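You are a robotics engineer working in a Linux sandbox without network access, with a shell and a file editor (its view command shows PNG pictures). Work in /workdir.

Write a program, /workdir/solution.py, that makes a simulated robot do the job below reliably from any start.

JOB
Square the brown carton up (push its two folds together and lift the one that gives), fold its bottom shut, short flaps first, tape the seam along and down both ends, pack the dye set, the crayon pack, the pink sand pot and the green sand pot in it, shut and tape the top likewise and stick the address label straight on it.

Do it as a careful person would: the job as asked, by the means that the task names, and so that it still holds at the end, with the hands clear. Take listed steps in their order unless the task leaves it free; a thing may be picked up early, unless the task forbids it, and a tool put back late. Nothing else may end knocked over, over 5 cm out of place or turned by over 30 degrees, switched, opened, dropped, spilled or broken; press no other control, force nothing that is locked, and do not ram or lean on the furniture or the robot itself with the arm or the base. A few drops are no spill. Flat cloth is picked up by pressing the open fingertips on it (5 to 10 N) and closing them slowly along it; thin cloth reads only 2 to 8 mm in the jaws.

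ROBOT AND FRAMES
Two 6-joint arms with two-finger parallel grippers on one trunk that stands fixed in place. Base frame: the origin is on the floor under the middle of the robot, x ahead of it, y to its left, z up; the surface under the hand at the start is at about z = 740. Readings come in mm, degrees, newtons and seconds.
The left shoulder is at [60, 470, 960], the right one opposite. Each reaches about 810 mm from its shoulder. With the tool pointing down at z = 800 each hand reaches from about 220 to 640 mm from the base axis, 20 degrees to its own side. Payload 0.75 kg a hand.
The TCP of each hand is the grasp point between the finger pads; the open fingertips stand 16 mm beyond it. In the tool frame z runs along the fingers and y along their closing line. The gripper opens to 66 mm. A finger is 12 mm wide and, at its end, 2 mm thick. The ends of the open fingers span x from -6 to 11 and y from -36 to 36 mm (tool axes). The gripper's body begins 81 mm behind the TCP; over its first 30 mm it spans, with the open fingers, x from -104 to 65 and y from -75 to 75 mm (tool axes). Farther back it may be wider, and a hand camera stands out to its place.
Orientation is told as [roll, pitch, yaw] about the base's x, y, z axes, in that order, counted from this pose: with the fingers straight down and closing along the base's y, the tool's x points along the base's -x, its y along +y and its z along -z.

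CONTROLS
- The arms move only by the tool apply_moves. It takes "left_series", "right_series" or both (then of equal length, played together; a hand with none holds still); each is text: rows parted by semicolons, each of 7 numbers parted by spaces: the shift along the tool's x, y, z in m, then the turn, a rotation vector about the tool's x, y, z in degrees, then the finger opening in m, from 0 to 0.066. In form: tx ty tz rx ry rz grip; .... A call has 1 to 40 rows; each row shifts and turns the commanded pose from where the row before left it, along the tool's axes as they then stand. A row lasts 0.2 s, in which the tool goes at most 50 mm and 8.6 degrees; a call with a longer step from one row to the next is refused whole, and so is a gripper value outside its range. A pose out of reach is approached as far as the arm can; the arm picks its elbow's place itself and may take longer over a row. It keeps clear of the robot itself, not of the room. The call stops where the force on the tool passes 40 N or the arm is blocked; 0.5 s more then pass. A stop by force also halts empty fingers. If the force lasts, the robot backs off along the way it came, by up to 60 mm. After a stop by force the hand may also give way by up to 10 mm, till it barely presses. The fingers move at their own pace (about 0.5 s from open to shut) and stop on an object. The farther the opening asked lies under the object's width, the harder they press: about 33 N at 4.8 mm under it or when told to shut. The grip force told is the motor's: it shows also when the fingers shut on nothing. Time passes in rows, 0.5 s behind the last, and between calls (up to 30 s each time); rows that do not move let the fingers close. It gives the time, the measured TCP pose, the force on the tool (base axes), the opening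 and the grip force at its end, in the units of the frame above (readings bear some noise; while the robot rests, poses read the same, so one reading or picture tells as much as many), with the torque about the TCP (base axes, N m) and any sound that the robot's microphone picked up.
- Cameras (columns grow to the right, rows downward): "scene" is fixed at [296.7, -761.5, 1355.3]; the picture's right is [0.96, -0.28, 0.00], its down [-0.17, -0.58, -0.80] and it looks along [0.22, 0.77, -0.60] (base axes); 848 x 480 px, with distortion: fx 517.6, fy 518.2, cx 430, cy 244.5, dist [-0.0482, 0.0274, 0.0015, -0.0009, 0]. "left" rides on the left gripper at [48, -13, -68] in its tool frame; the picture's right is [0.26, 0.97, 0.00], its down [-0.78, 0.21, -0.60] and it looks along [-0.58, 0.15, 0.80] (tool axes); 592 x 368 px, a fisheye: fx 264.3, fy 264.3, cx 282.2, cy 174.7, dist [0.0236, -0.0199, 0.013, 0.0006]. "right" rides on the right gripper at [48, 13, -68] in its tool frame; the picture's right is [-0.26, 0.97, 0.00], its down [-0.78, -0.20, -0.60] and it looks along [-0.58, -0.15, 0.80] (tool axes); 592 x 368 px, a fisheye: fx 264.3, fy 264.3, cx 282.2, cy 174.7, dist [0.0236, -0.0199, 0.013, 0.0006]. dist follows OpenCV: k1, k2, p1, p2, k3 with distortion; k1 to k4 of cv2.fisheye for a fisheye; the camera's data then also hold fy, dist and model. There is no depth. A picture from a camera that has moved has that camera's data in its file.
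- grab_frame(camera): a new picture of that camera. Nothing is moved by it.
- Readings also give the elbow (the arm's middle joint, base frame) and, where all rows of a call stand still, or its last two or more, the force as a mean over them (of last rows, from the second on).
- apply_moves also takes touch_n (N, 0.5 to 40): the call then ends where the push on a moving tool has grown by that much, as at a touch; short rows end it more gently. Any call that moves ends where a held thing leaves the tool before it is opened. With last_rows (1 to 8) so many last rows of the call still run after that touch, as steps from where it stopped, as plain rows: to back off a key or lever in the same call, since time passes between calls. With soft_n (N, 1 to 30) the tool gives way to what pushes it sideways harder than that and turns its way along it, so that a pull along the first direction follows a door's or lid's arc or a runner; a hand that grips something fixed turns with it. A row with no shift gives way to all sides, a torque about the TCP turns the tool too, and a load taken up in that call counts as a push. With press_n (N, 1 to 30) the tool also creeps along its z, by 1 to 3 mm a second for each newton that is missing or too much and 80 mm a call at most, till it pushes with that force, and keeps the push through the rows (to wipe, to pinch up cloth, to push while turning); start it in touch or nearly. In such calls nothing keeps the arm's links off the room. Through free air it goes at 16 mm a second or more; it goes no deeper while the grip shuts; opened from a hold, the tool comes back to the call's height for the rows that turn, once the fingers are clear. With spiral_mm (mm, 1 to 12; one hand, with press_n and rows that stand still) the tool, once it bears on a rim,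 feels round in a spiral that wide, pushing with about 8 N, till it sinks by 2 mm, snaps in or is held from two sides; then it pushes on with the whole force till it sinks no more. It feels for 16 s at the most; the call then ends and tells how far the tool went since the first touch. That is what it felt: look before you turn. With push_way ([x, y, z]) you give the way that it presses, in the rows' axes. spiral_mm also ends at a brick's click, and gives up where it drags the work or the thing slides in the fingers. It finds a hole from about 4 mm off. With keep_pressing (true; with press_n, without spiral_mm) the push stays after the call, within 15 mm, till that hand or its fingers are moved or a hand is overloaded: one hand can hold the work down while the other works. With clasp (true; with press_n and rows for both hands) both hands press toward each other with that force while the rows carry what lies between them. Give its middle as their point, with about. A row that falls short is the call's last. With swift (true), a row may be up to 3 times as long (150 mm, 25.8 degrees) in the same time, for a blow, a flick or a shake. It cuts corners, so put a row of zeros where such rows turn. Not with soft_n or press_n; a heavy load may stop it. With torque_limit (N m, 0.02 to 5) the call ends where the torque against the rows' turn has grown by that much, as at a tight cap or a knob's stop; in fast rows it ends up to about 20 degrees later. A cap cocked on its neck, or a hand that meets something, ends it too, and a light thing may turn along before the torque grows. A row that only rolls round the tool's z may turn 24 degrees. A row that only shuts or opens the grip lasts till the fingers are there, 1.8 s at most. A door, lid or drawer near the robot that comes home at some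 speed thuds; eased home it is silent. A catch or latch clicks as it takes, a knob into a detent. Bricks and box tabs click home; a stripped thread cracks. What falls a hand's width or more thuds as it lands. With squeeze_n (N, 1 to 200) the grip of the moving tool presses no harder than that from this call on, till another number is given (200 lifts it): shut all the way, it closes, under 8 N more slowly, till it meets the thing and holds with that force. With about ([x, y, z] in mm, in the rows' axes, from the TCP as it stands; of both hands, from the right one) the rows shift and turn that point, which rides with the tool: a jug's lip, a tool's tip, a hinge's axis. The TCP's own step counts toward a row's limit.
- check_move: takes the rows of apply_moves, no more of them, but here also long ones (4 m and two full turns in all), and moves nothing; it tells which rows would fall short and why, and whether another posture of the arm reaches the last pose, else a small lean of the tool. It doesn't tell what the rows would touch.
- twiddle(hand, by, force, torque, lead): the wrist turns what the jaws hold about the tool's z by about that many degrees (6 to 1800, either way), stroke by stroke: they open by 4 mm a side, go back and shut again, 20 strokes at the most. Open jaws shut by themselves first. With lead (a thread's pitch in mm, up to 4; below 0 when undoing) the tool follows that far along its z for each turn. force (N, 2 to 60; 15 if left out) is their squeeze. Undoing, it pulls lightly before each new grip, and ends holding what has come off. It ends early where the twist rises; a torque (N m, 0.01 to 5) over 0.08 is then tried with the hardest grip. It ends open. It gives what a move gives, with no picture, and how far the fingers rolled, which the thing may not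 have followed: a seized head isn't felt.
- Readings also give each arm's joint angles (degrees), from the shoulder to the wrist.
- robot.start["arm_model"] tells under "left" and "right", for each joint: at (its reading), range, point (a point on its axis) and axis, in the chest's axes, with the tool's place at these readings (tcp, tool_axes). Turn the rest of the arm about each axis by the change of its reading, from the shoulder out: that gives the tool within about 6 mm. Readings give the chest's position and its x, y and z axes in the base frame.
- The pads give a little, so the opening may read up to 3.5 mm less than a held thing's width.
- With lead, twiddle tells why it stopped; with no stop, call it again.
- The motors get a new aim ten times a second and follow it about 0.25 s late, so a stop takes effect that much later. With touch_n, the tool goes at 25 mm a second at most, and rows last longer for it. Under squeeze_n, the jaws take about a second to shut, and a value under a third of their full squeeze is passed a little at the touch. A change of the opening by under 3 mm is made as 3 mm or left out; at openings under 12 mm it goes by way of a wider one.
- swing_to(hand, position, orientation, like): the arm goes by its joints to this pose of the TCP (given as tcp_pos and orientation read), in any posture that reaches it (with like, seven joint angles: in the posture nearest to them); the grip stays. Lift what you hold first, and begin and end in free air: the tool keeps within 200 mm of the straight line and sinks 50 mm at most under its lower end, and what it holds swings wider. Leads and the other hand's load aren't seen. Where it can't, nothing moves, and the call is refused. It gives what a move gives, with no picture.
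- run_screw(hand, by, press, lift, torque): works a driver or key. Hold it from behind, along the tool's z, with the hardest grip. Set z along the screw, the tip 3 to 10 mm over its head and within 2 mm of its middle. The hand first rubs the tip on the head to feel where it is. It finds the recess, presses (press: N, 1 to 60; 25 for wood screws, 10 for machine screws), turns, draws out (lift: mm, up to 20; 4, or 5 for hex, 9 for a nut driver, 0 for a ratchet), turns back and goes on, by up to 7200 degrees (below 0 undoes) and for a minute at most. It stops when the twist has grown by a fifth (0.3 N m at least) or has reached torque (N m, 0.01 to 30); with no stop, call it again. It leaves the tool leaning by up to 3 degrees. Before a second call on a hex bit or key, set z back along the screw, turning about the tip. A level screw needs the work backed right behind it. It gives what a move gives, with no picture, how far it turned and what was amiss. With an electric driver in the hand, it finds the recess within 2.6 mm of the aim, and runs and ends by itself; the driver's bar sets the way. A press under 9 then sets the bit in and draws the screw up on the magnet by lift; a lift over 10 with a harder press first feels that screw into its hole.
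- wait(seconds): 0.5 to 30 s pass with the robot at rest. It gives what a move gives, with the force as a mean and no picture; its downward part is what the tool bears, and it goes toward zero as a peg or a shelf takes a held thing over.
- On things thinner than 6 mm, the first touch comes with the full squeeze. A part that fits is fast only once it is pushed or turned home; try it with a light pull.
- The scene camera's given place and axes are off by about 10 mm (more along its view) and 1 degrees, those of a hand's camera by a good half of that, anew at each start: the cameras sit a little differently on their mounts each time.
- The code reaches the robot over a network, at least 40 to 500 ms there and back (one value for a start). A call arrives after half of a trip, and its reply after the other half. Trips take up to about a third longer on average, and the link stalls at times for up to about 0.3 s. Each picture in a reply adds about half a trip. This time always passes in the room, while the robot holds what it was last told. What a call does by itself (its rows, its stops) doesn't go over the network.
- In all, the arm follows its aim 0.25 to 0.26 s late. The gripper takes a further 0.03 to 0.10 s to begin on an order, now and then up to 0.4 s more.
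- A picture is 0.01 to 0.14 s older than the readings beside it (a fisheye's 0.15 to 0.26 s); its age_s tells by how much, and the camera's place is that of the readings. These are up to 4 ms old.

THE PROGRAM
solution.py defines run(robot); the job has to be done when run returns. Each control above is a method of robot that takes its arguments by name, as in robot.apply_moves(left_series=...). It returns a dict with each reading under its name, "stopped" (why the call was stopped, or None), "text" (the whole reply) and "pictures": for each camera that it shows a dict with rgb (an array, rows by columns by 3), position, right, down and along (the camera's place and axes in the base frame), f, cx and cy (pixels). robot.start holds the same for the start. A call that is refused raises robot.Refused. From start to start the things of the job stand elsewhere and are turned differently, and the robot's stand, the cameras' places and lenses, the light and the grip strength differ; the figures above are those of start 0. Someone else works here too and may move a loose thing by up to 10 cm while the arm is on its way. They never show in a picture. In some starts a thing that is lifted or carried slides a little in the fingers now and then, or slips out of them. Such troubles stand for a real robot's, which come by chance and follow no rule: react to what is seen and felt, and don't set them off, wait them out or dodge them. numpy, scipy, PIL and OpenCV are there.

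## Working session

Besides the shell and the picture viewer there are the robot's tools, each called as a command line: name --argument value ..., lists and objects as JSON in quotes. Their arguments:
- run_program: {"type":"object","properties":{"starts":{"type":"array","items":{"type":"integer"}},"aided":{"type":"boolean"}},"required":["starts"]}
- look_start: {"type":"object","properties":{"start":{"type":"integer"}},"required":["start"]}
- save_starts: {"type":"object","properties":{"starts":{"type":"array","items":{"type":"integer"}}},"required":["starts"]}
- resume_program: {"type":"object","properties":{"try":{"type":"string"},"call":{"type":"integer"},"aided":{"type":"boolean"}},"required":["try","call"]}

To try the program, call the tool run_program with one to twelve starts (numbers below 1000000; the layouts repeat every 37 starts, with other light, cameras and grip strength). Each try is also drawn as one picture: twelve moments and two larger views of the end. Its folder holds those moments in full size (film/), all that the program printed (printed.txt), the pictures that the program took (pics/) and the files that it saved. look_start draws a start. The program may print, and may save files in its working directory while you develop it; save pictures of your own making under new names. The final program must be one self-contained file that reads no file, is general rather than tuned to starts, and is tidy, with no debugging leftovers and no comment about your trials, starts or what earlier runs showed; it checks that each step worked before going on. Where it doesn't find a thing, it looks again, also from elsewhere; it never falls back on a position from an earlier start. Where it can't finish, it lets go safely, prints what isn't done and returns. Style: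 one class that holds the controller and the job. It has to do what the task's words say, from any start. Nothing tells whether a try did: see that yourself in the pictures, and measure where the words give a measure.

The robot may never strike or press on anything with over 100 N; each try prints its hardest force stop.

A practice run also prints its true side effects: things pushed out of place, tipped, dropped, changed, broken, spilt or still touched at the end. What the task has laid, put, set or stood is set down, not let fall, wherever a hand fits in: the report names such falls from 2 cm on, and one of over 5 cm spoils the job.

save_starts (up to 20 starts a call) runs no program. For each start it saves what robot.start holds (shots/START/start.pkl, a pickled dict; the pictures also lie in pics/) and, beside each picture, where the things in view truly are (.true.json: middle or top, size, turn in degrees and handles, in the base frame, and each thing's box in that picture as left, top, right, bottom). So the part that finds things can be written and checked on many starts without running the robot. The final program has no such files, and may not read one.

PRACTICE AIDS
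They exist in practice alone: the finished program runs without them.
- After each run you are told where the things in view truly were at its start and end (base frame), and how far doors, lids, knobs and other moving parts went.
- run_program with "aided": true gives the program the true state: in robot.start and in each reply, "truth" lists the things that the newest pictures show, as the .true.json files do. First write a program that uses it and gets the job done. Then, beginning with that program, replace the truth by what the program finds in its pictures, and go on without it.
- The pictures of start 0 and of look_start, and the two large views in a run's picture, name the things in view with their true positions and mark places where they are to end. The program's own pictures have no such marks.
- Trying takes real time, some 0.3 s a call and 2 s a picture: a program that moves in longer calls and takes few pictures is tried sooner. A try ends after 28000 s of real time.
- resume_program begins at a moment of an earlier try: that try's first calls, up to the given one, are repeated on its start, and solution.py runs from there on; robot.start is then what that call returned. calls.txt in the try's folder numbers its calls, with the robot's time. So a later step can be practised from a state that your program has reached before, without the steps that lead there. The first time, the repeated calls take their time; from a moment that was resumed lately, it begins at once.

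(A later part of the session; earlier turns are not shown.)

run_program --starts '[3,6,7,9,12,17,20,0,15,22,46,52]' --aided true

```text
start 3: the program ran to its end; ended at 1328 s after 663 calls; force stops 0; side effects: none; picture: runs/085_start3/film.png
truly, at the start (base frame, mm): brown carton middle [444.0, -247.0, 742.0], turned -67.0 degrees; dye set middle [317.0, -10.0, 756.0], turned -91.0 degrees; brown carton inside top [406.0, -263.0, 818.0], turned -67.0 degrees; crayon pack middle [439.0, -27.0, 751.0], turned 150.0 degrees; sand pot middle [367.0, 145.0, 759.0], turned -46.0 degrees; sand pot middle [286.0, 94.0, 759.0], turned -68.0 degrees; address label middle [600.0, 49.0, 815.0], turned -67.0 degrees; brown carton back bottom flap middle [422.0, -418.0, 751.0], turned to 0.0 degrees (shut 90.0, open 0.0); brown carton front bottom flap middle [365.0, -280.0, 742.0], turned to 0.0 degrees (shut 90.0, open 0.0); brown carton back wall middle [502.0, -385.0, 751.0], turned to 178.0 degrees (shut 90.0, open 0.0); brown carton left bottom flap middle [355.0, -246.0, 748.0], turned to 0.0 degrees (shut 90.0, open 0.0); brown carton right bottom flap middle [439.0, -449.0, 744.0], turned to -0.0 degrees (shut 90.0, open 0.0); brown carton left wall middle [431.0, -214.0, 748.0], turned to 2.0 degrees (shut 90.0, open 0.0); brown carton right wall middle [515.0, -418.0, 744.0], turned to 2.0 degrees (shut 90.0, open 0.0); brown carton back top flap middle [582.0, -352.0, 751.0], turned to 0.0 degrees (shut 90.0, open 0.0); brown carton front top flap middle [524.0, -214.0, 742.0], turned to 0.0 degrees (shut 90.0, open 0.0)
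truly, at the end (base frame, mm): brown carton middle [453.0, -2.0, 790.0], turned -81.0 degrees; address label middle [347.0, -23.0, 840.0], turned 10.0 degrees; brown carton right top flap middle [388.0, -91.0, 832.0], turned to 93.6 degrees (shut 90.0, open 0.0); brown carton right wall middle [395.0, -128.0, 790.0], turned to 87.5 degrees (shut 90.0, open 0.0); brown carton left wall middle [361.0, 93.0, 790.0], turned to 87.5 degrees (shut 90.0, open 0.0); brown carton left top flap middle [368.0, 56.0, 831.0], turned to 94.8 degrees (shut 90.0, open 0.0); brown carton back top flap middle [340.0, -26.0, 838.0], turned to 90.4 degrees (shut 90.0, open 0.0); brown carton right bottom flap middle [388.0, -90.0, 745.0], turned to 89.7 degrees (shut 90.0, open 0.0); brown carton front top flap middle [416.0, -8.0, 838.0], turned to 90.4 degrees (shut 90.0, open 0.0); brown carton back wall middle [303.0, -32.0, 790.0], turned to 92.5 degrees (shut 90.0, open 0.0); red tape gun middle [436.0, -650.0, 769.0], turned 10.0 degrees; label feeder middle [623.0, 59.0, 777.0], turned -67.0 degrees; leaflet middle [813.0, -365.0, 873.0], turned -84.0 degrees
truly, parts that move: brown carton back bottom flap turns from 90 (shut) to 0 (open) degrees: 0 at the start, -13.2 to 90.5 on the way, 90 at the end; brown carton front bottom flap turns from 90 (shut) to 0 (open) degrees: 0 at the start, -1.5 to 90.4 on the way, 90 at the end; brown carton back wall turns from 90 (shut) to 0 (open) degrees: 178 at the start, 75.6 to 178 on the way, 92.5 at the end; brown carton left bottom flap turns from 90 (shut) to 0 (open) degrees: 0 at the start, 0 to 153.6 on the way, 89.7 at the end; brown carton right bottom flap turns from 90 (shut) to 0 (open) degrees: -0 at the start, -0 to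 155.1 on the way, 89.7 at the end; brown carton left wall turns from 90 (shut) to 0 (open) degrees: 2 at the start, 2 to 104.4 on the way, 87.5 at the end; brown carton right wall turns from 90 (shut) to 0 (open) degrees: 2 at the start, 2 to 104.4 on the way, 87.5 at the end; brown carton back top flap turns from 90 (shut) to 0 (open) degrees: 0 at the start, -1.1 to 90.4 on the way, 90.4 at the end

start 6: the program ran to its end; ended at 315 s after 145 calls; force stops 0; side effects: none; picture: runs/085_start6/film.png
truly, at the start (base frame, mm): brown carton middle [478.0, -139.0, 742.0], turned -80.0 degrees; dye set middle [471.0, 307.0, 756.0], turned 132.0 degrees; brown carton inside top [437.0, -146.0, 818.0], turned -80.0 degrees; crayon pack middle [353.0, 101.0, 751.0], turned 8.0 degrees; sand pot middle [354.0, 189.0, 759.0], turned -13.0 degrees; sand pot middle [494.0, 72.0, 759.0], turned -82.0 degrees; address label middle [642.0, 158.0, 815.0], turned -104.0 degrees; brown carton left bottom flap middle [391.0, -118.0, 748.0], turned to 0.0 degrees (shut 90.0, open 0.0); brown carton front bottom flap middle [393.0, -154.0, 742.0], turned to 0.0 degrees (shut 90.0, open 0.0); brown carton left wall middle [472.0, -104.0, 748.0], turned to 2.0 degrees (shut 90.0, open 0.0); brown carton back bottom flap middle [419.0, -301.0, 751.0], turned to 0.0 degrees (shut 90.0, open 0.0); brown carton left top flap middle [553.0, -90.0, 748.0], turned to 0.0 degrees (shut 90.0, open 0.0); brown carton front top flap middle [563.0, -124.0, 742.0], turned to 0.0 degrees (shut 90.0, open 0.0); brown carton back wall middle [504.0, -286.0, 751.0], turned to 178.0 degrees (shut 90.0, open 0.0); brown carton right bottom flap middle [429.0, -335.0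, 744.0], turned to -0.0 degrees (shut 90.0, open 0.0); brown carton right wall middle [511.0, -321.0, 744.0], turned to 2.0 degrees (shut 90.0, open 0.0)
truly, at the end (base frame, mm): brown carton middle [370.0, -61.0, 864.0], turned -60.0 degrees; dye set middle [471.0, 307.0, 756.0], turned 132.0 degrees; brown carton inside top [436.0, -23.0, 906.0], turned -60.0 degrees; crayon pack middle [541.0, 386.0, 751.0], turned -10.0 degrees; sand pot middle [381.0, 386.0, 759.0], turned 142.0 degrees; sand pot middle [325.0, 329.0, 759.0], turned -30.0 degrees; address label middle [642.0, 158.0, 815.0], turned -104.0 degrees; brown carton left bottom flap middle [388.0, 12.0, 946.0], turned to 1.3 degrees (shut 90.0, open 0.0); brown carton right bottom flap middle [498.0, -181.0, 946.0], turned to -0.0 degrees (shut 90.0, open 0.0); brown carton front bottom flap middle [370.0, -61.0, 950.0], turned to 0.1 degrees (shut 90.0, open 0.0); brown carton left wall middle [388.0, 12.0, 864.0], turned to 40.9 degrees (shut 90.0, open 0.0); brown carton back bottom flap middle [518.0, -106.0, 950.0], turned to -5.1 degrees (shut 90.0, open 0.0); brown carton right wall middle [498.0, -181.0, 864.0], turned to 40.9 degrees (shut 90.0, open 0.0); brown carton back wall middle [515.0, -108.0, 864.0], turned to 139.1 degrees (shut 90.0, open 0.0); brown carton left top flap middle [388.0, 13.0, 782.0], turned to -0.3 degrees (shut 90.0, open 0.0); brown carton right top flap middle [498.0, -180.0, 782.0], turned to 1.4 degrees (shut 90.0, open 0.0)
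truly, parts that move: brown carton left bottom flap turns from 90 (shut) to 0 (open) degrees: 0 at the start, 0 to 2.8 on the way, 1.3 at the end; brown carton front bottom flap turns from 90 (shut) to 0 (open) degrees: 0 at the start, 0 to 0.1 on the way, 0.1 at the end; brown carton left wall turns from 90 (shut) to 0 (open) degrees: 2 at the start, 2 to 103.6 on the way, 40.9 at the end; brown carton back bottom flap turns from 90 (shut) to 0 (open) degrees: 0 at the start, -12.8 to 0 on the way, -5.1 at the end; brown carton left top flap turns from 90 (shut) to 0 (open) degrees: 0 at the start, -7.2 to 0 on the way, -0.3 at the end; brown carton front top flap turns from 90 (shut) to 0 (open) degrees: 0 at the start, -0.1 to 13.8 on the way, -0.1 at the end; brown carton back wall turns from 90 (shut) to 0 (open) degrees: 178 at the start, 76.4 to 178 on the way, 139.1 at the end; brown carton right bottom flap turns from 90 (shut) to 0 (open) degrees: -0 at the start, -0 to -0 on the way, -0 at the end

start 7: the program ran to its end; ended at 1285 s after 534 calls; force stops 0; side effects: none; picture: runs/085_start7/film.png
truly, at the start (base frame, mm): brown carton middle [365.0, 30.0, 742.0], turned -54.0 degrees; dye set middle [311.0, 353.0, 756.0], turned -177.0 degrees; brown carton inside top [331.0, 5.0, 818.0], turned -54.0 degrees; crayon pack middle [444.0, 246.0, 751.0], turned -174.0 degrees; sand pot middle [318.0, 256.0, 759.0], turned 157.0 degrees; sand pot middle [479.0, 351.0, 759.0], turned -52.0 degrees; address label middle [563.0, 171.0, 815.0], turned -92.0 degrees; brown carton left bottom flap middle [277.0, 10.0, 748.0], turned to 0.0 degrees (shut 90.0, open 0.0); brown carton front bottom flap middle [295.0, -20.0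, 742.0], turned to 0.0 degrees (shut 90.0, open 0.0); brown carton left wall middle [345.0, 58.0, 748.0], turned to 2.0 degrees (shut 90.0, open 0.0); brown carton back bottom flap middle [382.0, -142.0, 751.0], turned to 0.0 degrees (shut 90.0, open 0.0); label feeder middle [589.0, 170.0, 777.0], turned -92.0 degrees; brown carton back wall middle [452.0, -92.0, 751.0], turned to 178.0 degrees (shut 90.0, open 0.0); brown carton left top flap middle [412.0, 106.0, 748.0], turned to 0.0 degrees (shut 90.0, open 0.0); brown carton right bottom flap middle [406.0, -169.0, 744.0], turned to -0.0 degrees (shut 90.0, open 0.0); brown carton front top flap middle [435.0, 80.0, 742.0], turned to 0.0 degrees (shut 90.0, open 0.0)
truly, at the end (base frame, mm): brown carton middle [454.0, 12.0, 790.0], turned -79.0 degrees; address label middle [346.0, -19.0, 840.0], turned -169.0 degrees; red tape gun middle [440.0, -446.0, 769.0], turned 10.0 degrees; brown carton right top flap middle [393.0, -79.0, 831.0], turned to 94.0 degrees (shut 90.0, open 0.0); brown carton right wall middle [402.0, -116.0, 790.0], turned to 87.5 degrees (shut 90.0, open 0.0); brown carton left top flap middle [366.0, 66.0, 834.0], turned to 90.0 degrees (shut 90.0, open 0.0); brown carton left wall middle [357.0, 103.0, 790.0], turned to 87.5 degrees (shut 90.0, open 0.0); label feeder middle [589.0, 169.0, 777.0], turned -92.0 degrees; brown carton back top flap middle [342.0, -18.0, 838.0], turned to 90.3 degrees (shut 90.0, open 0.0); brown carton right bottom flap middle [393.0, -79.0, 745.0], turned to 89.7 degrees (shut 90.0, open 0.0); brown carton front top flap middle [417.0, 4.0, 838.0], turned to 90.3 degrees (shut 90.0, open 0.0); brown carton back wall middle [305.0, -25.0, 790.0],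 turned to 92.5 degrees (shut 90.0, open 0.0)
truly, parts that move: brown carton left bottom flap turns from 90 (shut) to 0 (open) degrees: 0 at the start, 0 to 153.6 on the way, 89.7 at the end; brown carton front bottom flap turns from 90 (shut) to 0 (open) degrees: 0 at the start, -1.4 to 90.5 on the way, 90 at the end; brown carton left wall turns from 90 (shut) to 0 (open) degrees: 2 at the start, 2 to 105.3 on the way, 87.5 at the end; brown carton back bottom flap turns from 90 (shut) to 0 (open) degrees: 0 at the start, -7.5 to 90.5 on the way, 90 at the end; brown carton back wall turns from 90 (shut) to 0 (open) degrees: 178 at the start, 74.8 to 178 on the way, 92.5 at the end; brown carton left top flap turns from 90 (shut) to 0 (open) degrees: 0 at the start, -1.6 to 147.4 on the way, 90 at the end; brown carton right bottom flap turns from 90 (shut) to 0 (open) degrees: -0 at the start, -0.1 to 155.5 on the way, 89.7 at the end; brown carton front top flap turns from 90 (shut) to 0 (open) degrees: 0 at the start, -0.1 to 90.4 on the way, 90.3 at the end

start 9: the program ran to its end; ended at 1018 s after 490 calls; force stops 0; side effects: none; picture: runs/085_start9/film.png
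truly, at the start (base frame, mm): brown carton middle [437.0, -64.0, 742.0], turned -93.0 degrees; dye set middle [321.0, 134.0, 756.0], turned 102.0 degrees; brown carton inside top [395.0, -62.0, 818.0], turned -93.0 degrees; crayon pack middle [460.0, 193.0, 751.0], turned 107.0 degrees; sand pot middle [335.0, 304.0, 759.0], turned -78.0 degrees; sand pot middle [422.0, 339.0, 759.0], turned -13.0 degrees; address label middle [611.0, 151.0, 815.0], turned -103.0 degrees; brown carton left bottom flap middle [356.0, -25.0, 748.0], turned to 0.0 degrees (shut 90.0, open 0.0); brown carton front bottom flap middle [351.0, -60.0, 742.0], turned to 0.0 degrees (shut 90.0, open 0.0); brown carton left wall middle [439.0, -29.0, 748.0], turned to 2.0 degrees (shut 90.0, open 0.0); brown carton back bottom flap middle [343.0, -209.0, 751.0], turned to 0.0 degrees (shut 90.0, open 0.0); brown carton left top flap middle [521.0, -33.0, 748.0], turned to 0.0 degrees (shut 90.0, open 0.0); brown carton back wall middle [429.0, -214.0, 751.0], turned to 178.0 degrees (shut 90.0, open 0.0); brown carton front top flap middle [523.0, -69.0, 742.0], turned to 0.0 degrees (shut 90.0, open 0.0); brown carton right bottom flap middle [345.0, -245.0, 744.0], turned to -0.0 degrees (shut 90.0, open 0.0); brown carton right wall middle [427.0, -249.0, 744.0], turned to 2.0 degrees (shut 90.0, open 0.0)
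truly, at the end (base frame, mm): brown carton middle [310.0, -17.0, 864.0], turned -77.0 degrees; brown carton inside top [385.0, 1.0, 906.0], turned -77.0 degrees; crayon pack middle [525.0, 455.0, 751.0], turned 178.0 degrees; sand pot middle [373.0, 436.0, 759.0], turned 76.0 degrees; sand pot middle [422.0, 339.0, 759.0], turned -13.0 degrees; address label middle [611.0, 151.0, 815.0], turned -103.0 degrees; brown carton right wall middle [411.0, -111.0, 864.0], turned to 87.4 degrees (shut 90.0, open 0.0); brown carton left wall middle [361.0, 107.0, 864.0], turned to 87.4 degrees (shut 90.0, open 0.0); brown carton right bottom flap middle [404.0, -74.0, 906.0], turned to 92.8 degrees (shut 90.0, open 0.0); brown carton left bottom flap middle [368.0, 69.0, 905.0], turned to 95.0 degrees (shut 90.0, open 0.0); brown carton right top flap middle [411.0, -110.0, 782.0], turned to 1.4 degrees (shut 90.0, open 0.0); red tape gun middle [575.0, -193.0, 769.0], turned 176.0 degrees; brown carton left top flap middle [361.0, 107.0, 782.0], turned to -1.2 degrees (shut 90.0, open 0.0); brown carton front bottom flap middle [340.0, -10.0, 935.0], turned to 53.3 degrees (shut 90.0, open 0.0); brown carton back bottom flap middle [432.0, 5.0, 935.0], turned to 53.3 degrees (shut 90.0, open 0.0); brown carton back wall middle [461.0, 12.0, 864.0], turned to 92.6 degrees (shut 90.0, open 0.0)
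truly, parts that move: brown carton left bottom flap turns from 90 (shut) to 0 (open) degrees: 0 at the start, 0 to 157.3 on the way, 95 at the end; brown carton front bottom flap turns from 90 (shut) to 0 (open) degrees: 0 at the start, -1.5 to 90.5 on the way, 53.3 at the end; brown carton left wall turns from 90 (shut) to 0 (open) degrees: 2 at the start, 2 to 104.9 on the way, 87.4 at the end; brown carton back bottom flap turns from 90 (shut) to 0 (open) degrees: 0 at the start, -7.7 to 90.4 on the way, 53.3 at the end; brown carton left top flap turns from 90 (shut) to 0 (open) degrees: 0 at the start, -1.8 to 0 on the way, -1.2 at the end; brown carton back wall turns from 90 (shut) to 0 (open) degrees: 178 at the start, 75.1 to 178 on the way, 92.6 at the end; brown carton front top flap turns from 90 (shut) to 0 (open) degrees: 0 at the start, -0.9 to 4.2 on the way, -0.4 at the end; brown carton right bottom flap turns from 90 (shut) to 0 (open) degrees: -0 at the start, -0 to 153.5 on the way, 92.8 at the end

start 12: the program ran to its end; ended at 2461 s after 1248 calls; force stops 2, the hardest at 58 N; side effects: none; picture: runs/085_start12/film.png
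truly, at the start (base frame, mm): dye set middle [240.0, 12.0, 756.0], turned -170.0 degrees; brown carton inside top [343.0, -195.0, 818.0], turned -84.0 degrees; crayon pack middle [598.0, -34.0, 751.0], turned 175.0 degrees; sand pot middle [388.0, 21.0, 759.0], turned -91.0 degrees; sand pot middle [307.0, 101.0, 759.0], turned 125.0 degrees; address label middle [548.0, 116.0, 815.0], turned -108.0 degrees; brown carton front bottom flap middle [299.0, -200.0, 742.0], turned to 0.0 degrees (shut 90.0, open 0.0); brown carton left bottom flap middle [299.0, -164.0, 748.0], turned to 0.0 degrees (shut 90.0, open 0.0); brown carton left wall middle [381.0, -156.0, 748.0], turned to 2.0 degrees (shut 90.0, open 0.0); brown carton back bottom flap middle [315.0, -349.0, 751.0], turned to 0.0 degrees (shut 90.0, open 0.0); brown carton back wall middle [401.0, -340.0, 751.0], turned to 178.0 degrees (shut 90.0, open 0.0); brown carton left top flap middle [463.0, -147.0, 748.0], turned to 0.0 degrees (shut 90.0, open 0.0); brown carton front top flap middle [471.0, -182.0, 742.0], turned to 0.0 degrees (shut 90.0, open 0.0); brown carton right bottom flap middle [322.0, -383.0, 744.0], turned to -0.0 degrees (shut 90.0, open 0.0); brown carton right wall middle [404.0, -375.0, 744.0], turned to 2.0 degrees (shut 90.0, open 0.0); brown carton back top flap middle [487.0, -331.0, 751.0], turned to 0.0 degrees (shut 90.0, open 0.0)
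truly, at the end (base frame, mm): brown carton middle [455.0, -29.0, 790.0], turned -79.0 degrees; address label middle [548.0, 116.0, 815.0], turned -108.0 degrees; red tape gun middle [400.0, -666.0, 769.0], turned -19.0 degrees; brown carton left wall middle [359.0, 64.0, 790.0], turned to 87.5 degrees (shut 90.0, open 0.0); brown carton left top flap middle [368.0, 27.0, 834.0], turned to 90.6 degrees (shut 90.0, open 0.0); label feeder middle [573.0, 108.0, 777.0], turned -108.0 degrees; brown carton front top flap middle [418.0, -36.0, 838.0], turned to 90.3 degrees (shut 90.0, open 0.0); brown carton back top flap middle [343.0, -56.0, 838.0], turned to 90.4 degrees (shut 90.0, open 0.0)
truly, parts that move: brown carton front bottom flap turns from 90 (shut) to 0 (open) degrees: 0 at the start, -1.5 to 90.5 on the way, 90 at the end; brown carton left bottom flap turns from 90 (shut) to 0 (open) degrees: 0 at the start, 0 to 157.2 on the way, 89.7 at the end; brown carton left wall turns from 90 (shut) to 0 (open) degrees: 2 at the start, 2 to 97.9 on the way, 87.5 at the end; brown carton back bottom flap turns from 90 (shut) to 0 (open) degrees: 0 at the start, -9.5 to 90.4 on the way, 90 at the end; brown carton back wall turns from 90 (shut) to 0 (open) degrees: 178 at the start, 82.1 to 178 on the way, 92.5 at the end; brown carton left top flap turns from 90 (shut) to 0 (open) degrees: 0 at the start, -1.7 to 147.4 on the way, 90.6 at the end; brown carton front top flap turns from 90 (shut) to 0 (open) degrees: 0 at the start, -0.5 to 90.3 on the way, 90.3 at the end; brown carton right bottom flap turns from 90 (shut) to 0 (open) degrees: -0 at the start, -0.1 to 154.6 on the way, 89.7 at the end

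start 17: the program ran to its end; ended at 1322 s after 535 calls; force stops 0; side effects: none; picture: runs/085_start17/film.png
truly, at the start (base frame, mm): brown carton middle [371.0, -139.0, 742.0], turned -82.0 degrees; dye set middle [325.0, 73.0, 756.0], turned -79.0 degrees; brown carton inside top [329.0, -145.0, 818.0], turned -82.0 degrees; crayon pack middle [455.0, 64.0, 751.0], turned -84.0 degrees; sand pot middle [365.0, 223.0, 759.0], turned 62.0 degrees; sand pot middle [585.0, -106.0, 759.0], turned 117.0 degrees; address label middle [517.0, 253.0, 815.0], turned -114.0 degrees; label feeder middle [541.0, 242.0, 777.0], turned -114.0 degrees; brown carton back wall middle [391.0, -288.0, 751.0], turned to 178.0 degrees (shut 90.0, open 0.0); brown carton back bottom flap middle [305.0, -299.0, 751.0], turned to 0.0 degrees (shut 90.0, open 0.0); brown carton left wall middle [367.0, -105.0, 748.0], turned to 2.0 degrees (shut 90.0, open 0.0); brown carton front bottom flap middle [286.0, -151.0, 742.0], turned to 0.0 degrees (shut 90.0, open 0.0); brown carton left bottom flap middle [285.0, -115.0, 748.0], turned to 0.0 degrees (shut 90.0, open 0.0); brown carton back top flap middle [476.0, -277.0, 751.0], turned to 0.0 degrees (shut 90.0, open 0.0); brown carton front top flap middle [457.0, -128.0, 742.0], turned to 0.0 degrees (shut 90.0, open 0.0); brown carton left top flap middle [448.0, -94.0, 748.0], turned to 0.0 degrees (shut 90.0, open 0.0)
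truly, at the end (base frame, mm): brown carton middle [451.0, -4.0, 864.0], turned 102.0 degrees; dye set middle [607.0, 384.0, 756.0], turned 171.0 degrees; brown carton inside top [376.0, -20.0, 906.0], turned 102.0 degrees; crayon pack middle [460.0, 380.0, 751.0], turned 29.0 degrees; sand pot middle [269.0, 283.0, 759.0], turned -154.0 degrees; address label middle [517.0, 253.0, 815.0], turned -114.0 degrees; brown carton right bottom flap middle [358.0, 55.0, 906.0], turned to 93.8 degrees (shut 90.0, open 0.0); brown carton back bottom flap middle [337.0, -22.0, 912.0], turned to 90.4 degrees (shut 90.0, open 0.0); brown carton front bottom flap middle [414.0, -12.0, 912.0], turned to 90.3 degrees (shut 90.0, open 0.0); brown carton right wall middle [352.0, 92.0, 864.0], turned to 87.4 degrees (shut 90.0, open 0.0); red tape gun middle [408.0, -603.0, 769.0], turned -13.0 degrees; brown carton back wall middle [299.0, -30.0, 864.0], turned to 92.6 degrees (shut 90.0, open 0.0); brown carton left bottom flap middle [392.0, -89.0, 908.0], turned to 90.8 degrees (shut 90.0, open 0.0); brown carton right top flap middle [352.0, 92.0, 782.0], turned to 1.1 degrees (shut 90.0, open 0.0); brown carton left wall middle [398.0, -126.0, 864.0], turned to 87.4 degrees (shut 90.0, open 0.0); brown carton back top flap middle [299.0, -30.0, 778.0], turned to -0.7 degrees (shut 90.0, open 0.0)
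truly, parts that move: brown carton back wall turns from 90 (shut) to 0 (open) degrees: 178 at the start, 76.7 to 178 on the way, 92.6 at the end; brown carton back bottom flap turns from 90 (shut) to 0 (open) degrees: 0 at the start, -11.2 to 90.5 on the way, 90.4 at the end; brown carton left wall turns from 90 (shut) to 0 (open) degrees: 2 at the start, 2 to 103.3 on the way, 87.4 at the end; brown carton front bottom flap turns from 90 (shut) to 0 (open) degrees: 0 at the start, -1.5 to 90.5 on the way, 90.3 at the end; brown carton left bottom flap turns from 90 (shut) to 0 (open) degrees: 0 at the start, -0.1 to 149.6 on the way, 90.8 at the end; brown carton back top flap turns from 90 (shut) to 0 (open) degrees: 0 at the start, -1 to 4 on the way, -0.7 at the end; brown carton front top flap turns from 90 (shut) to 0 (open) degrees: 0 at the start, -1.2 to 3 on the way, 1.5 at the end; brown carton left top flap turns from 90 (shut) to 0 (open) degrees: 0 at the start, -2.1 to 0 on the way, -1.1 at the end

start 20: the program ran to its end; ended at 782 s after 387 calls; force stops 0; side effects: none; picture: runs/085_start20/film.png
truly, at the start (base frame, mm): dye set middle [302.0, 92.0, 756.0], turned -81.0 degrees; brown carton inside top [441.0, -98.0, 818.0], turned -96.0 degrees; crayon pack middle [464.0, 285.0, 751.0], turned -110.0 degrees; sand pot middle [290.0, 293.0, 759.0], turned -57.0 degrees; sand pot middle [435.0, 80.0, 759.0], turned -111.0 degrees; address label middle [621.0, 102.0, 815.0], turned -56.0 degrees; brown carton left bottom flap middle [405.0, -60.0, 748.0], turned to 0.0 degrees (shut 90.0, open 0.0); brown carton front bottom flap middle [397.0, -94.0, 742.0], turned to 0.0 degrees (shut 90.0, open 0.0);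 brown carton back bottom flap middle [383.0, -243.0, 751.0], turned to 0.0 degrees (shut 90.0, open 0.0); brown carton left wall middle [487.0, -68.0, 748.0], turned to 2.0 degrees (shut 90.0, open 0.0); brown carton right bottom flap middle [383.0, -279.0, 744.0], turned to -0.0 degrees (shut 90.0, open 0.0); brown carton back wall middle [469.0, -252.0, 751.0], turned to 178.0 degrees (shut 90.0, open 0.0); brown carton left top flap middle [569.0, -76.0, 748.0], turned to 0.0 degrees (shut 90.0, open 0.0); brown carton right wall middle [465.0, -287.0, 744.0], turned to 2.0 degrees (shut 90.0, open 0.0); brown carton front top flap middle [569.0, -111.0, 742.0], turned to 0.0 degrees (shut 90.0, open 0.0); brown carton back top flap middle [555.0, -260.0, 751.0], turned to 0.0 degrees (shut 90.0, open 0.0)
truly, at the end (base frame, mm): brown carton middle [308.0, -16.0, 864.0], turned -84.0 degrees; dye set middle [538.0, 387.0, 756.0], turned -10.0 degrees; brown carton inside top [384.0, -7.0, 906.0], turned -84.0 degrees; crayon pack middle [464.0, 285.0, 751.0], turned -110.0 degrees; sand pot middle [290.0, 293.0, 759.0], turned -57.0 degrees; sand pot middle [376.0, 348.0, 759.0], turned -72.0 degrees; address label middle [621.0, 102.0, 815.0], turned -56.0 degrees; brown carton right bottom flap middle [394.0, -84.0, 906.0], turned to 93.8 degrees (shut 90.0, open 0.0); brown carton right wall middle [397.0, -122.0, 864.0], turned to 87.4 degrees (shut 90.0, open 0.0); brown carton left wall middle [372.0, 101.0, 864.0], turned to 87.4 degrees (shut 90.0, open 0.0); brown carton front bottom flap middle [338.0, -12.0, 935.0], turned to 53.3 degrees (shut 90.0, open 0.0); brown carton left bottom flap middle [375.0, 63.0, 905.0], turned to 94.6 degrees (shut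 90.0, open 0.0); brown carton back bottom flap middle [430.0, -9.0, 935.0], turned to 53.4 degrees (shut 90.0, open 0.0); brown carton right top flap middle [396.0, -121.0, 782.0], turned to 1.1 degrees (shut 90.0, open 0.0); brown carton left top flap middle [372.0, 101.0, 782.0], turned to -1.2 degrees (shut 90.0, open 0.0); brown carton back wall middle [461.0, -5.0, 864.0], turned to 92.6 degrees (shut 90.0, open 0.0)
truly, parts that move: brown carton left bottom flap turns from 90 (shut) to 0 (open) degrees: 0 at the start, 0 to 156.5 on the way, 94.6 at the end; brown carton front bottom flap turns from 90 (shut) to 0 (open) degrees: 0 at the start, -1.5 to 90.4 on the way, 53.3 at the end; brown carton back bottom flap turns from 90 (shut) to 0 (open) degrees: 0 at the start, -10.5 to 90.5 on the way, 53.4 at the end; brown carton left wall turns from 90 (shut) to 0 (open) degrees: 2 at the start, 2 to 103.5 on the way, 87.4 at the end; brown carton right bottom flap turns from 90 (shut) to 0 (open) degrees: -0 at the start, -0 to 155.4 on the way, 93.8 at the end; brown carton back wall turns from 90 (shut) to 0 (open) degrees: 178 at the start, 76.5 to 178 on the way, 92.6 at the end; brown carton left top flap turns from 90 (shut) to 0 (open) degrees: 0 at the start, -1.4 to 0 on the way, -1.2 at the end; brown carton right wall turns from 90 (shut) to 0 (open) degrees: 2 at the start, 2 to 103.5 on the way, 87.4 at the end

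start 0: the program ran to its end; ended at 1492 s after 672 calls; force stops 0; side effects: none; picture: runs/085_start0/film.png
truly, at the start (base frame, mm): brown carton middle [464.0, -141.0, 742.0], turned -104.0 degrees; dye set middle [428.0, 112.0, 756.0], turned 67.0 degrees; brown carton inside top [423.0, -131.0, 818.0], turned -104.0 degrees; crayon pack middle [457.0, 285.0, 751.0], turned -161.0 degrees; sand pot middle [350.0, 237.0, 759.0], turned 131.0 degrees; sand pot middle [535.0, 89.0, 759.0], turned -62.0 degrees; address label middle [578.0, 244.0, 815.0], turned -103.0 degrees; label feeder middle [603.0, 237.0, 777.0], turned -103.0 degrees; brown carton left bottom flap middle [392.0, -87.0, 748.0], turned to 0.0 degrees (shut 90.0, open 0.0); brown carton front bottom flap middle [380.0, -121.0, 742.0], turned to 0.0 degrees (shut 90.0, open 0.0); brown carton back bottom flap middle [344.0, -266.0, 751.0], turned to 0.0 degrees (shut 90.0, open 0.0); brown carton left wall middle [472.0, -107.0, 748.0], turned to 2.0 degrees (shut 90.0, open 0.0); brown carton right bottom flap middle [340.0, -301.0, 744.0], turned to -0.0 degrees (shut 90.0, open 0.0); brown carton back wall middle [428.0, -287.0, 751.0], turned to 178.0 degrees (shut 90.0, open 0.0); brown carton right wall middle [420.0, -321.0, 744.0], turned to 2.0 degrees (shut 90.0, open 0.0); brown carton left top flap middle [552.0, -127.0, 748.0], turned to 0.0 degrees (shut 90.0, open 0.0)
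truly, at the end (base frame, mm): brown carton middle [454.0, 6.0, 790.0], turned -80.0 degrees; address label middle [348.0, -21.0, 840.0], turned -171.0 degrees; brown carton right top flap middle [391.0, -84.0, 832.0], turned to 93.9 degrees (shut 90.0, open 0.0); brown carton right wall middle [399.0, -121.0, 790.0], turned to 87.5 degrees (shut 90.0, open 0.0); brown carton left top flap middle [368.0, 62.0, 834.0], turned to 90.4 degrees (shut 90.0, open 0.0); brown carton left wall middle [359.0, 99.0, 790.0], turned to 87.5 degrees (shut 90.0, open 0.0); label feeder middle [603.0, 237.0, 777.0], turned -103.0 degrees; red tape gun middle [493.0, -546.0, 769.0], turned 10.0 degrees; brown carton back top flap middle [342.0, -21.0, 838.0], turned to 90.4 degrees (shut 90.0, open 0.0); brown carton right bottom flap middle [391.0, -84.0, 745.0], turned to 89.7 degrees (shut 90.0, open 0.0); brown carton front top flap middle [417.0, -1.0, 838.0], turned to 90.3 degrees (shut 90.0, open 0.0); brown carton back wall middle [304.0, -28.0, 790.0], turned to 92.5 degrees (shut 90.0, open 0.0)
truly, parts that move: brown carton left bottom flap turns from 90 (shut) to 0 (open) degrees: 0 at the start, 0 to 151.5 on the way, 89.7 at the end; brown carton front bottom flap turns from 90 (shut) to 0 (open) degrees: 0 at the start, -1.5 to 90.4 on the way, 90 at the end; brown carton back bottom flap turns from 90 (shut) to 0 (open) degrees: 0 at the start, -11.8 to 90.5 on the way, 90 at the end; brown carton left wall turns from 90 (shut) to 0 (open) degrees: 2 at the start, 2 to 103.6 on the way, 87.5 at the end; brown carton right bottom flap turns from 90 (shut) to 0 (open) degrees: -0 at the start, -0 to 155.4 on the way, 89.7 at the end; brown carton back wall turns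 from 90 (shut) to 0 (open) degrees: 178 at the start, 76.4 to 178 on the way, 92.5 at the end; brown carton right wall turns from 90 (shut) to 0 (open) degrees: 2 at the start, 2 to 103.6 on the way, 87.5 at the end; brown carton left top flap turns from 90 (shut) to 0 (open) degrees: 0 at the start, -1.5 to 147.4 on the way, 90.4 at the end

start 15: the program ran to its end; ended at 1780 s after 812 calls; force stops 5, the hardest at 40 N; side effects: party carton back top is still touched; picture: runs/085_start15/film.png
truly, at the start (base frame, mm): brown carton middle [460.0, -25.0, 742.0], turned -90.0 degrees; dye set middle [365.0, 175.0, 756.0], turned -86.0 degrees; brown carton inside top [418.0, -25.0, 818.0], turned -90.0 degrees; crayon pack middle [475.0, 206.0, 751.0], turned 64.0 degrees; sand pot middle [401.0, 333.0, 759.0], turned -64.0 degrees; sand pot middle [492.0, 332.0, 759.0], turned 77.0 degrees; address label middle [605.0, 240.0, 815.0], turned -90.0 degrees; brown carton left bottom flap middle [378.0, 10.0, 748.0], turned to 0.0 degrees (shut 90.0, open 0.0); brown carton front bottom flap middle [374.0, -25.0, 742.0], turned to 0.0 degrees (shut 90.0, open 0.0); brown carton left wall middle [460.0, 10.0, 748.0], turned to 2.0 degrees (shut 90.0, open 0.0); brown carton back bottom flap middle [374.0, -175.0, 751.0], turned to 0.0 degrees (shut 90.0, open 0.0); label feeder middle [631.0, 240.0, 777.0], turned -90.0 degrees; brown carton back wall middle [460.0, -175.0, 751.0], turned to 178.0 degrees (shut 90.0, open 0.0); brown carton left top flap middle [542.0, 10.0, 748.0], turned to 0.0 degrees (shut 90.0, open 0.0); brown carton front top flap middle [546.0, -25.0, 742.0], turned to 0.0 degrees (shut 90.0, open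 0.0); brown carton back top flap middle [546.0, -175.0, 751.0], turned to 0.0 degrees (shut 90.0, open 0.0)
truly, at the end (base frame, mm): brown carton middle [423.0, 15.0, 790.0], turned 101.0 degrees; dye set middle [469.0, 91.0, 772.0], turned 19.0 degrees; crayon pack middle [489.0, -1.0, 757.0], turned -17.0 degrees; sand pot middle [538.0, 44.0, 763.0], turned -17.0 degrees; sand pot middle [564.0, -49.0, 766.0], turned -3.0 degrees; address label middle [605.0, 240.0, 815.0], turned -90.0 degrees; brown carton left top flap middle [521.0, -82.0, 872.0], turned to 1.4 degrees (shut 90.0, open 0.0); brown carton right top flap middle [476.0, 136.0, 872.0], turned to -0.3 degrees (shut 90.0, open 0.0); brown carton back top flap middle [573.0, 38.0, 876.0], turned to 1.5 degrees (shut 90.0, open 0.0); brown carton left wall middle [521.0, -83.0, 790.0], turned to 92.4 degrees (shut 90.0, open 0.0); brown carton right wall middle [477.0, 136.0, 790.0], turned to 92.4 degrees (shut 90.0, open 0.0); brown carton front top flap middle [457.0, 22.0, 852.0], turned to 68.4 degrees (shut 90.0, open 0.0); brown carton back wall middle [574.0, 39.0, 790.0], turned to 87.6 degrees (shut 90.0, open 0.0); brown carton left bottom flap middle [515.0, -45.0, 746.0], turned to 89.8 degrees (shut 90.0, open 0.0); brown carton right bottom flap middle [482.0, 99.0, 746.0], turned to 89.8 degrees (shut 90.0, open 0.0); label feeder middle [631.0, 240.0, 777.0], turned -90.0 degrees
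truly, parts that move: brown carton left bottom flap turns from 90 (shut) to 0 (open) degrees: 0 at the start, 0 to 150.1 on the way, 89.8 at the end; brown carton front bottom flap turns from 90 (shut) to 0 (open) degrees: 0 at the start, -1.8 to 90.4 on the way, 90.2 at the end; brown carton left wall turns from 90 (shut) to 0 (open) degrees: 2 at the start, 2 to 105.6 on the way, 92.4 at the end; brown carton back bottom flap turns from 90 (shut) to 0 (open) degrees: 0 at the start, -9.3 to 90.4 on the way, 90.1 at the end; brown carton back wall turns from 90 (shut) to 0 (open) degrees: 178 at the start, 74.4 to 178 on the way, 87.6 at the end; brown carton left top flap turns from 90 (shut) to 0 (open) degrees: 0 at the start, -1.5 to 7.8 on the way, 1.4 at the end; brown carton front top flap turns from 90 (shut) to 0 (open) degrees: 0 at the start, -0.4 to 127 on the way, 68.4 at the end; brown carton back top flap turns from 90 (shut) to 0 (open) degrees: 0 at the start, -7.6 to 8 on the way, 1.5 at the end

start 22: the program ran to its end; ended at 1620 s after 680 calls; force stops 0; side effects: party carton back top is still touched; party carton front top is still touched; party gun is still touched; picture: runs/085_start22/film.png
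truly, at the start (base frame, mm): brown carton middle [402.0, -158.0, 742.0], turned -67.0 degrees; dye set middle [323.0, 119.0, 756.0], turned -121.0 degrees; brown carton inside top [363.0, -174.0, 818.0], turned -67.0 degrees; crayon pack middle [425.0, 114.0, 751.0], turned -78.0 degrees; sand pot middle [376.0, 331.0, 759.0], turned 76.0 degrees; sand pot middle [446.0, 217.0, 759.0], turned -1.0 degrees; address label middle [561.0, 207.0, 815.0], turned -104.0 degrees; brown carton left bottom flap middle [312.0, -158.0, 748.0], turned to 0.0 degrees (shut 90.0, open 0.0); brown carton left wall middle [388.0, -126.0, 748.0], turned to 2.0 degrees (shut 90.0, open 0.0); brown carton front bottom flap middle [322.0, -192.0, 742.0], turned to 0.0 degrees (shut 90.0, open 0.0); brown carton left top flap middle [464.0, -93.0, 748.0], turned to 0.0 degrees (shut 90.0, open 0.0); brown carton front top flap middle [481.0, -124.0, 742.0], turned to 0.0 degrees (shut 90.0, open 0.0); brown carton back bottom flap middle [381.0, -330.0, 751.0], turned to 0.0 degrees (shut 90.0, open 0.0); brown carton back wall middle [461.0, -296.0, 751.0], turned to 178.0 degrees (shut 90.0, open 0.0); brown carton back top flap middle [540.0, -262.0, 751.0], turned to 0.0 degrees (shut 90.0, open 0.0)
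truly, at the end (base frame, mm): brown carton middle [296.0, -1.0, 790.0], turned 96.0 degrees; address label middle [561.0, 207.0, 815.0], turned -104.0 degrees; brown carton right top flap middle [366.0, 83.0, 832.0], turned to 93.7 degrees (shut 90.0, open 0.0); brown carton right wall middle [361.0, 121.0, 790.0], turned to 87.4 degrees (shut 90.0, open 0.0); red tape gun middle [411.0, -332.0, 908.0], turned 97.0 degrees; brown carton back top flap middle [410.0, 17.0, 838.0], turned to 90.4 degrees (shut 90.0, open 0.0); brown carton front top flap middle [334.0, 3.0, 838.0], turned to 90.3 degrees (shut 90.0, open 0.0); brown carton back wall middle [448.0, 21.0, 790.0], turned to 92.6 degrees (shut 90.0, open 0.0); brown carton left top flap middle [379.0, -64.0, 834.0], turned to 90.8 degrees (shut 90.0, open 0.0); brown carton left wall middle [384.0, -101.0, 790.0], turned to 87.4 degrees (shut 90.0, open 0.0); label feeder middle [586.0, 201.0, 777.0], turned -104.0 degrees; leaflet middle [809.0, -316.0, 873.0], turned -106.0 degrees
truly, parts that move: brown carton left bottom flap turns from 90 (shut) to 0 (open) degrees: 0 at the start, 0 to 156.7 on the way, 89.7 at the end; brown carton left wall turns from 90 (shut) to 0 (open) degrees: 2 at the start, 2 to 99.6 on the way, 87.4 at the end; brown carton front bottom flap turns from 90 (shut) to 0 (open) degrees: 0 at the start, -2.7 to 90.4 on the way, 90 at the end; brown carton left top flap turns from 90 (shut) to 0 (open) degrees: 0 at the start, -1.4 to 147.5 on the way, 90.8 at the end; brown carton front top flap turns from 90 (shut) to 0 (open) degrees: 0 at the start, -0.1 to 90.4 on the way, 90.3 at the end; brown carton back bottom flap turns from 90 (shut) to 0 (open) degrees: 0 at the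 start, -8.1 to 90.5 on the way, 90 at the end; brown carton back wall turns from 90 (shut) to 0 (open) degrees: 178 at the start, 80.4 to 178 on the way, 92.6 at the end; brown carton back top flap turns from 90 (shut) to 0 (open) degrees: 0 at the start, -1.4 to 90.4 on the way, 90.4 at the end

start 46: the program ran to its end; ended at 295 s after 140 calls; force stops 1, the hardest at 40 N; side effects: party gun on the floor; picture: runs/085_start46/film.png
truly, at the start (base frame, mm): brown carton middle [437.0, -64.0, 742.0], turned -93.0 degrees; dye set middle [321.0, 134.0, 756.0], turned 102.0 degrees; brown carton inside top [395.0, -62.0, 818.0], turned -93.0 degrees; crayon pack middle [460.0, 193.0, 751.0], turned 107.0 degrees; sand pot middle [335.0, 304.0, 759.0], turned -78.0 degrees; sand pot middle [422.0, 339.0, 759.0], turned -13.0 degrees; address label middle [611.0, 151.0, 815.0], turned -103.0 degrees; brown carton front bottom flap middle [351.0, -60.0, 742.0], turned to 0.0 degrees (shut 90.0, open 0.0); brown carton left bottom flap middle [356.0, -25.0, 748.0], turned to 0.0 degrees (shut 90.0, open 0.0); brown carton back bottom flap middle [343.0, -209.0, 751.0], turned to 0.0 degrees (shut 90.0, open 0.0); brown carton left wall middle [439.0, -29.0, 748.0], turned to 2.0 degrees (shut 90.0, open 0.0); brown carton back wall middle [429.0, -214.0, 751.0], turned to 178.0 degrees (shut 90.0, open 0.0); brown carton right bottom flap middle [345.0, -245.0, 744.0], turned to -0.0 degrees (shut 90.0, open 0.0); brown carton right wall middle [427.0, -249.0, 744.0], turned to 2.0 degrees (shut 90.0, open 0.0); brown carton left top flap middle [521.0, -33.0, 748.0], turned to 0.0 degrees (shut 90.0, open 0.0); brown carton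 front top flap middle [523.0, -69.0, 742.0], turned to 0.0 degrees (shut 90.0, open 0.0)
truly, at the end (base frame, mm): dye set middle [321.0, 134.0, 756.0], turned 102.0 degrees; brown carton inside top [395.0, -62.0, 818.0], turned -93.0 degrees; crayon pack middle [460.0, 193.0, 751.0], turned 107.0 degrees; sand pot middle [335.0, 304.0, 759.0], turned -78.0 degrees; sand pot middle [422.0, 339.0, 759.0], turned -13.0 degrees; address label middle [611.0, 151.0, 815.0], turned -103.0 degrees; brown carton back bottom flap middle [343.0, -209.0, 751.0], turned to 0.0 degrees (shut 90.0, open 0.0); brown carton right bottom flap middle [345.0, -245.0, 744.0], turned to -0.0 degrees (shut 90.0, open 0.0); brown carton back wall middle [429.0, -214.0, 751.0], turned to 178.0 degrees (shut 90.0, open 0.0); brown carton right wall middle [427.0, -249.0, 744.0], turned to 2.0 degrees (shut 90.0, open 0.0); brown carton back top flap middle [515.0, -218.0, 751.0], turned to 0.0 degrees (shut 90.0, open 0.0); brown carton right top flap middle [510.0, -253.0, 744.0], turned to -0.0 degrees (shut 90.0, open 0.0); brown carton front bottom flap middle [351.0, -60.0, 742.0], turned to 0.0 degrees (shut 90.0, open 0.0); brown carton left bottom flap middle [356.0, -25.0, 748.0], turned to 0.0 degrees (shut 90.0, open 0.0); label feeder middle [637.0, 145.0, 777.0], turned -103.0 degrees; brown carton left wall middle [439.0, -29.0, 748.0], turned to 2.0 degrees (shut 90.0, open 0.0)
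truly, parts that move: brown carton front bottom flap turns from 90 (shut) to 0 (open) degrees: 0 at the start, 0 to 0 on the way, 0 at the end; brown carton left bottom flap turns from 90 (shut) to 0 (open) degrees: 0 at the start, 0 to 0 on the way, 0 at the end; brown carton back bottom flap turns from 90 (shut) to 0 (open) degrees: 0 at the start, 0 to 0 on the way, 0 at the end; brown carton left wall turns from 90 (shut) to 0 (open) degrees: 2 at the start, 2 to 2 on the way, 2 at the end; brown carton back wall turns from 90 (shut) to 0 (open) degrees: 178 at the start, 178 to 178 on the way, 178 at the end; brown carton right bottom flap turns from 90 (shut) to 0 (open) degrees: -0 at the start, -0 to -0 on the way, -0 at the end; brown carton right wall turns from 90 (shut) to 0 (open) degrees: 2 at the start, 2 to 2 on the way, 2 at the end; brown carton left top flap turns from 90 (shut) to 0 (open) degrees: 0 at the start, 0 to 0 on the way, 0 at the end

start 52: the program ran to its end; ended at 176 s after 94 calls; force stops 2, the hardest at 40 N; side effects: party gun on the floor; picture: runs/085_start52/film.png
truly, at the start (base frame, mm): brown carton middle [460.0, -25.0, 742.0], turned -90.0 degrees; dye set middle [365.0, 175.0, 756.0], turned -86.0 degrees; brown carton inside top [418.0, -25.0, 818.0], turned -90.0 degrees; crayon pack middle [475.0, 206.0, 751.0], turned 64.0 degrees; sand pot middle [401.0, 333.0, 759.0], turned -64.0 degrees; sand pot middle [492.0, 332.0, 759.0], turned 77.0 degrees; address label middle [605.0, 240.0, 815.0], turned -90.0 degrees; brown carton front bottom flap middle [374.0, -25.0, 742.0], turned to 0.0 degrees (shut 90.0, open 0.0); brown carton left bottom flap middle [378.0, 10.0, 748.0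], turned to 0.0 degrees (shut 90.0, open 0.0); brown carton back bottom flap middle [374.0, -175.0, 751.0], turned to 0.0 degrees (shut 90.0, open 0.0); brown carton left wall middle [460.0, 10.0, 748.0], turned to 2.0 degrees (shut 90.0, open 0.0); brown carton right bottom flap middle [378.0, -210.0, 744.0], turned to -0.0 degrees (shut 90.0, open 0.0); brown carton back wall middle [460.0, -175.0, 751.0], turned to 178.0 degrees (shut 90.0, open 0.0); brown carton right wall middle [460.0, -210.0, 744.0], turned to 2.0 degrees (shut 90.0, open 0.0); brown carton left top flap middle [542.0, 10.0, 748.0], turned to 0.0 degrees (shut 90.0, open 0.0); brown carton front top flap middle [546.0, -25.0, 742.0], turned to 0.0 degrees (shut 90.0, open 0.0)
truly, at the end (base frame, mm): dye set middle [365.0, 175.0, 756.0], turned -86.0 degrees; brown carton inside top [418.0, -25.0, 818.0], turned -90.0 degrees; crayon pack middle [475.0, 206.0, 751.0], turned 64.0 degrees; sand pot middle [401.0, 333.0, 759.0], turned -64.0 degrees; sand pot middle [492.0, 332.0, 759.0], turned 77.0 degrees; address label middle [605.0, 240.0, 815.0], turned -90.0 degrees; brown carton back bottom flap middle [374.0, -175.0, 751.0], turned to 0.0 degrees (shut 90.0, open 0.0); brown carton right bottom flap middle [378.0, -210.0, 744.0], turned to -0.0 degrees (shut 90.0, open 0.0); brown carton back wall middle [460.0, -175.0, 751.0], turned to 178.0 degrees (shut 90.0, open 0.0); brown carton right wall middle [460.0, -210.0, 744.0], turned to 2.0 degrees (shut 90.0, open 0.0); label feeder middle [631.0, 240.0, 777.0], turned -90.0 degrees; brown carton back top flap middle [546.0, -175.0, 751.0], turned to 0.0 degrees (shut 90.0, open 0.0); brown carton front bottom flap middle [374.0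, -25.0, 742.0], turned to 0.0 degrees (shut 90.0, open 0.0); brown carton left bottom flap middle [378.0, 10.0, 748.0], turned to 0.0 degrees (shut 90.0, open 0.0); brown carton left wall middle [460.0, 10.0, 748.0], turned to 2.0 degrees (shut 90.0, open 0.0); brown carton left top flap middle [542.0, 10.0, 748.0], turned to 0.0 degrees (shut 90.0, open 0.0)
truly, parts that move: brown carton front bottom flap turns from 90 (shut) to 0 (open) degrees: 0 at the start, 0 to 0 on the way, 0 at the end; brown carton left bottom flap turns from 90 (shut) to 0 (open) degrees: 0 at the start, 0 to 0 on the way, 0 at the end; brown carton back bottom flap turns from 90 (shut) to 0 (open) degrees: 0 at the start, 0 to 0 on the way, 0 at the end; brown carton left wall turns from 90 (shut) to 0 (open) degrees: 2 at the start, 2 to 2 on the way, 2 at the end; brown carton right bottom flap turns from 90 (shut) to 0 (open) degrees: -0 at the start, -0 to -0 on the way, -0 at the end; brown carton back wall turns from 90 (shut) to 0 (open) degrees: 178 at the start, 178 to 178 on the way, 178 at the end; brown carton right wall turns from 90 (shut) to 0 (open) degrees: 2 at the start, 2 to 2 on the way, 2 at the end; brown carton left top flap turns from 90 (shut) to 0 (open) degrees: 0 at the start, 0 to 0 on the way, 0 at the end
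```

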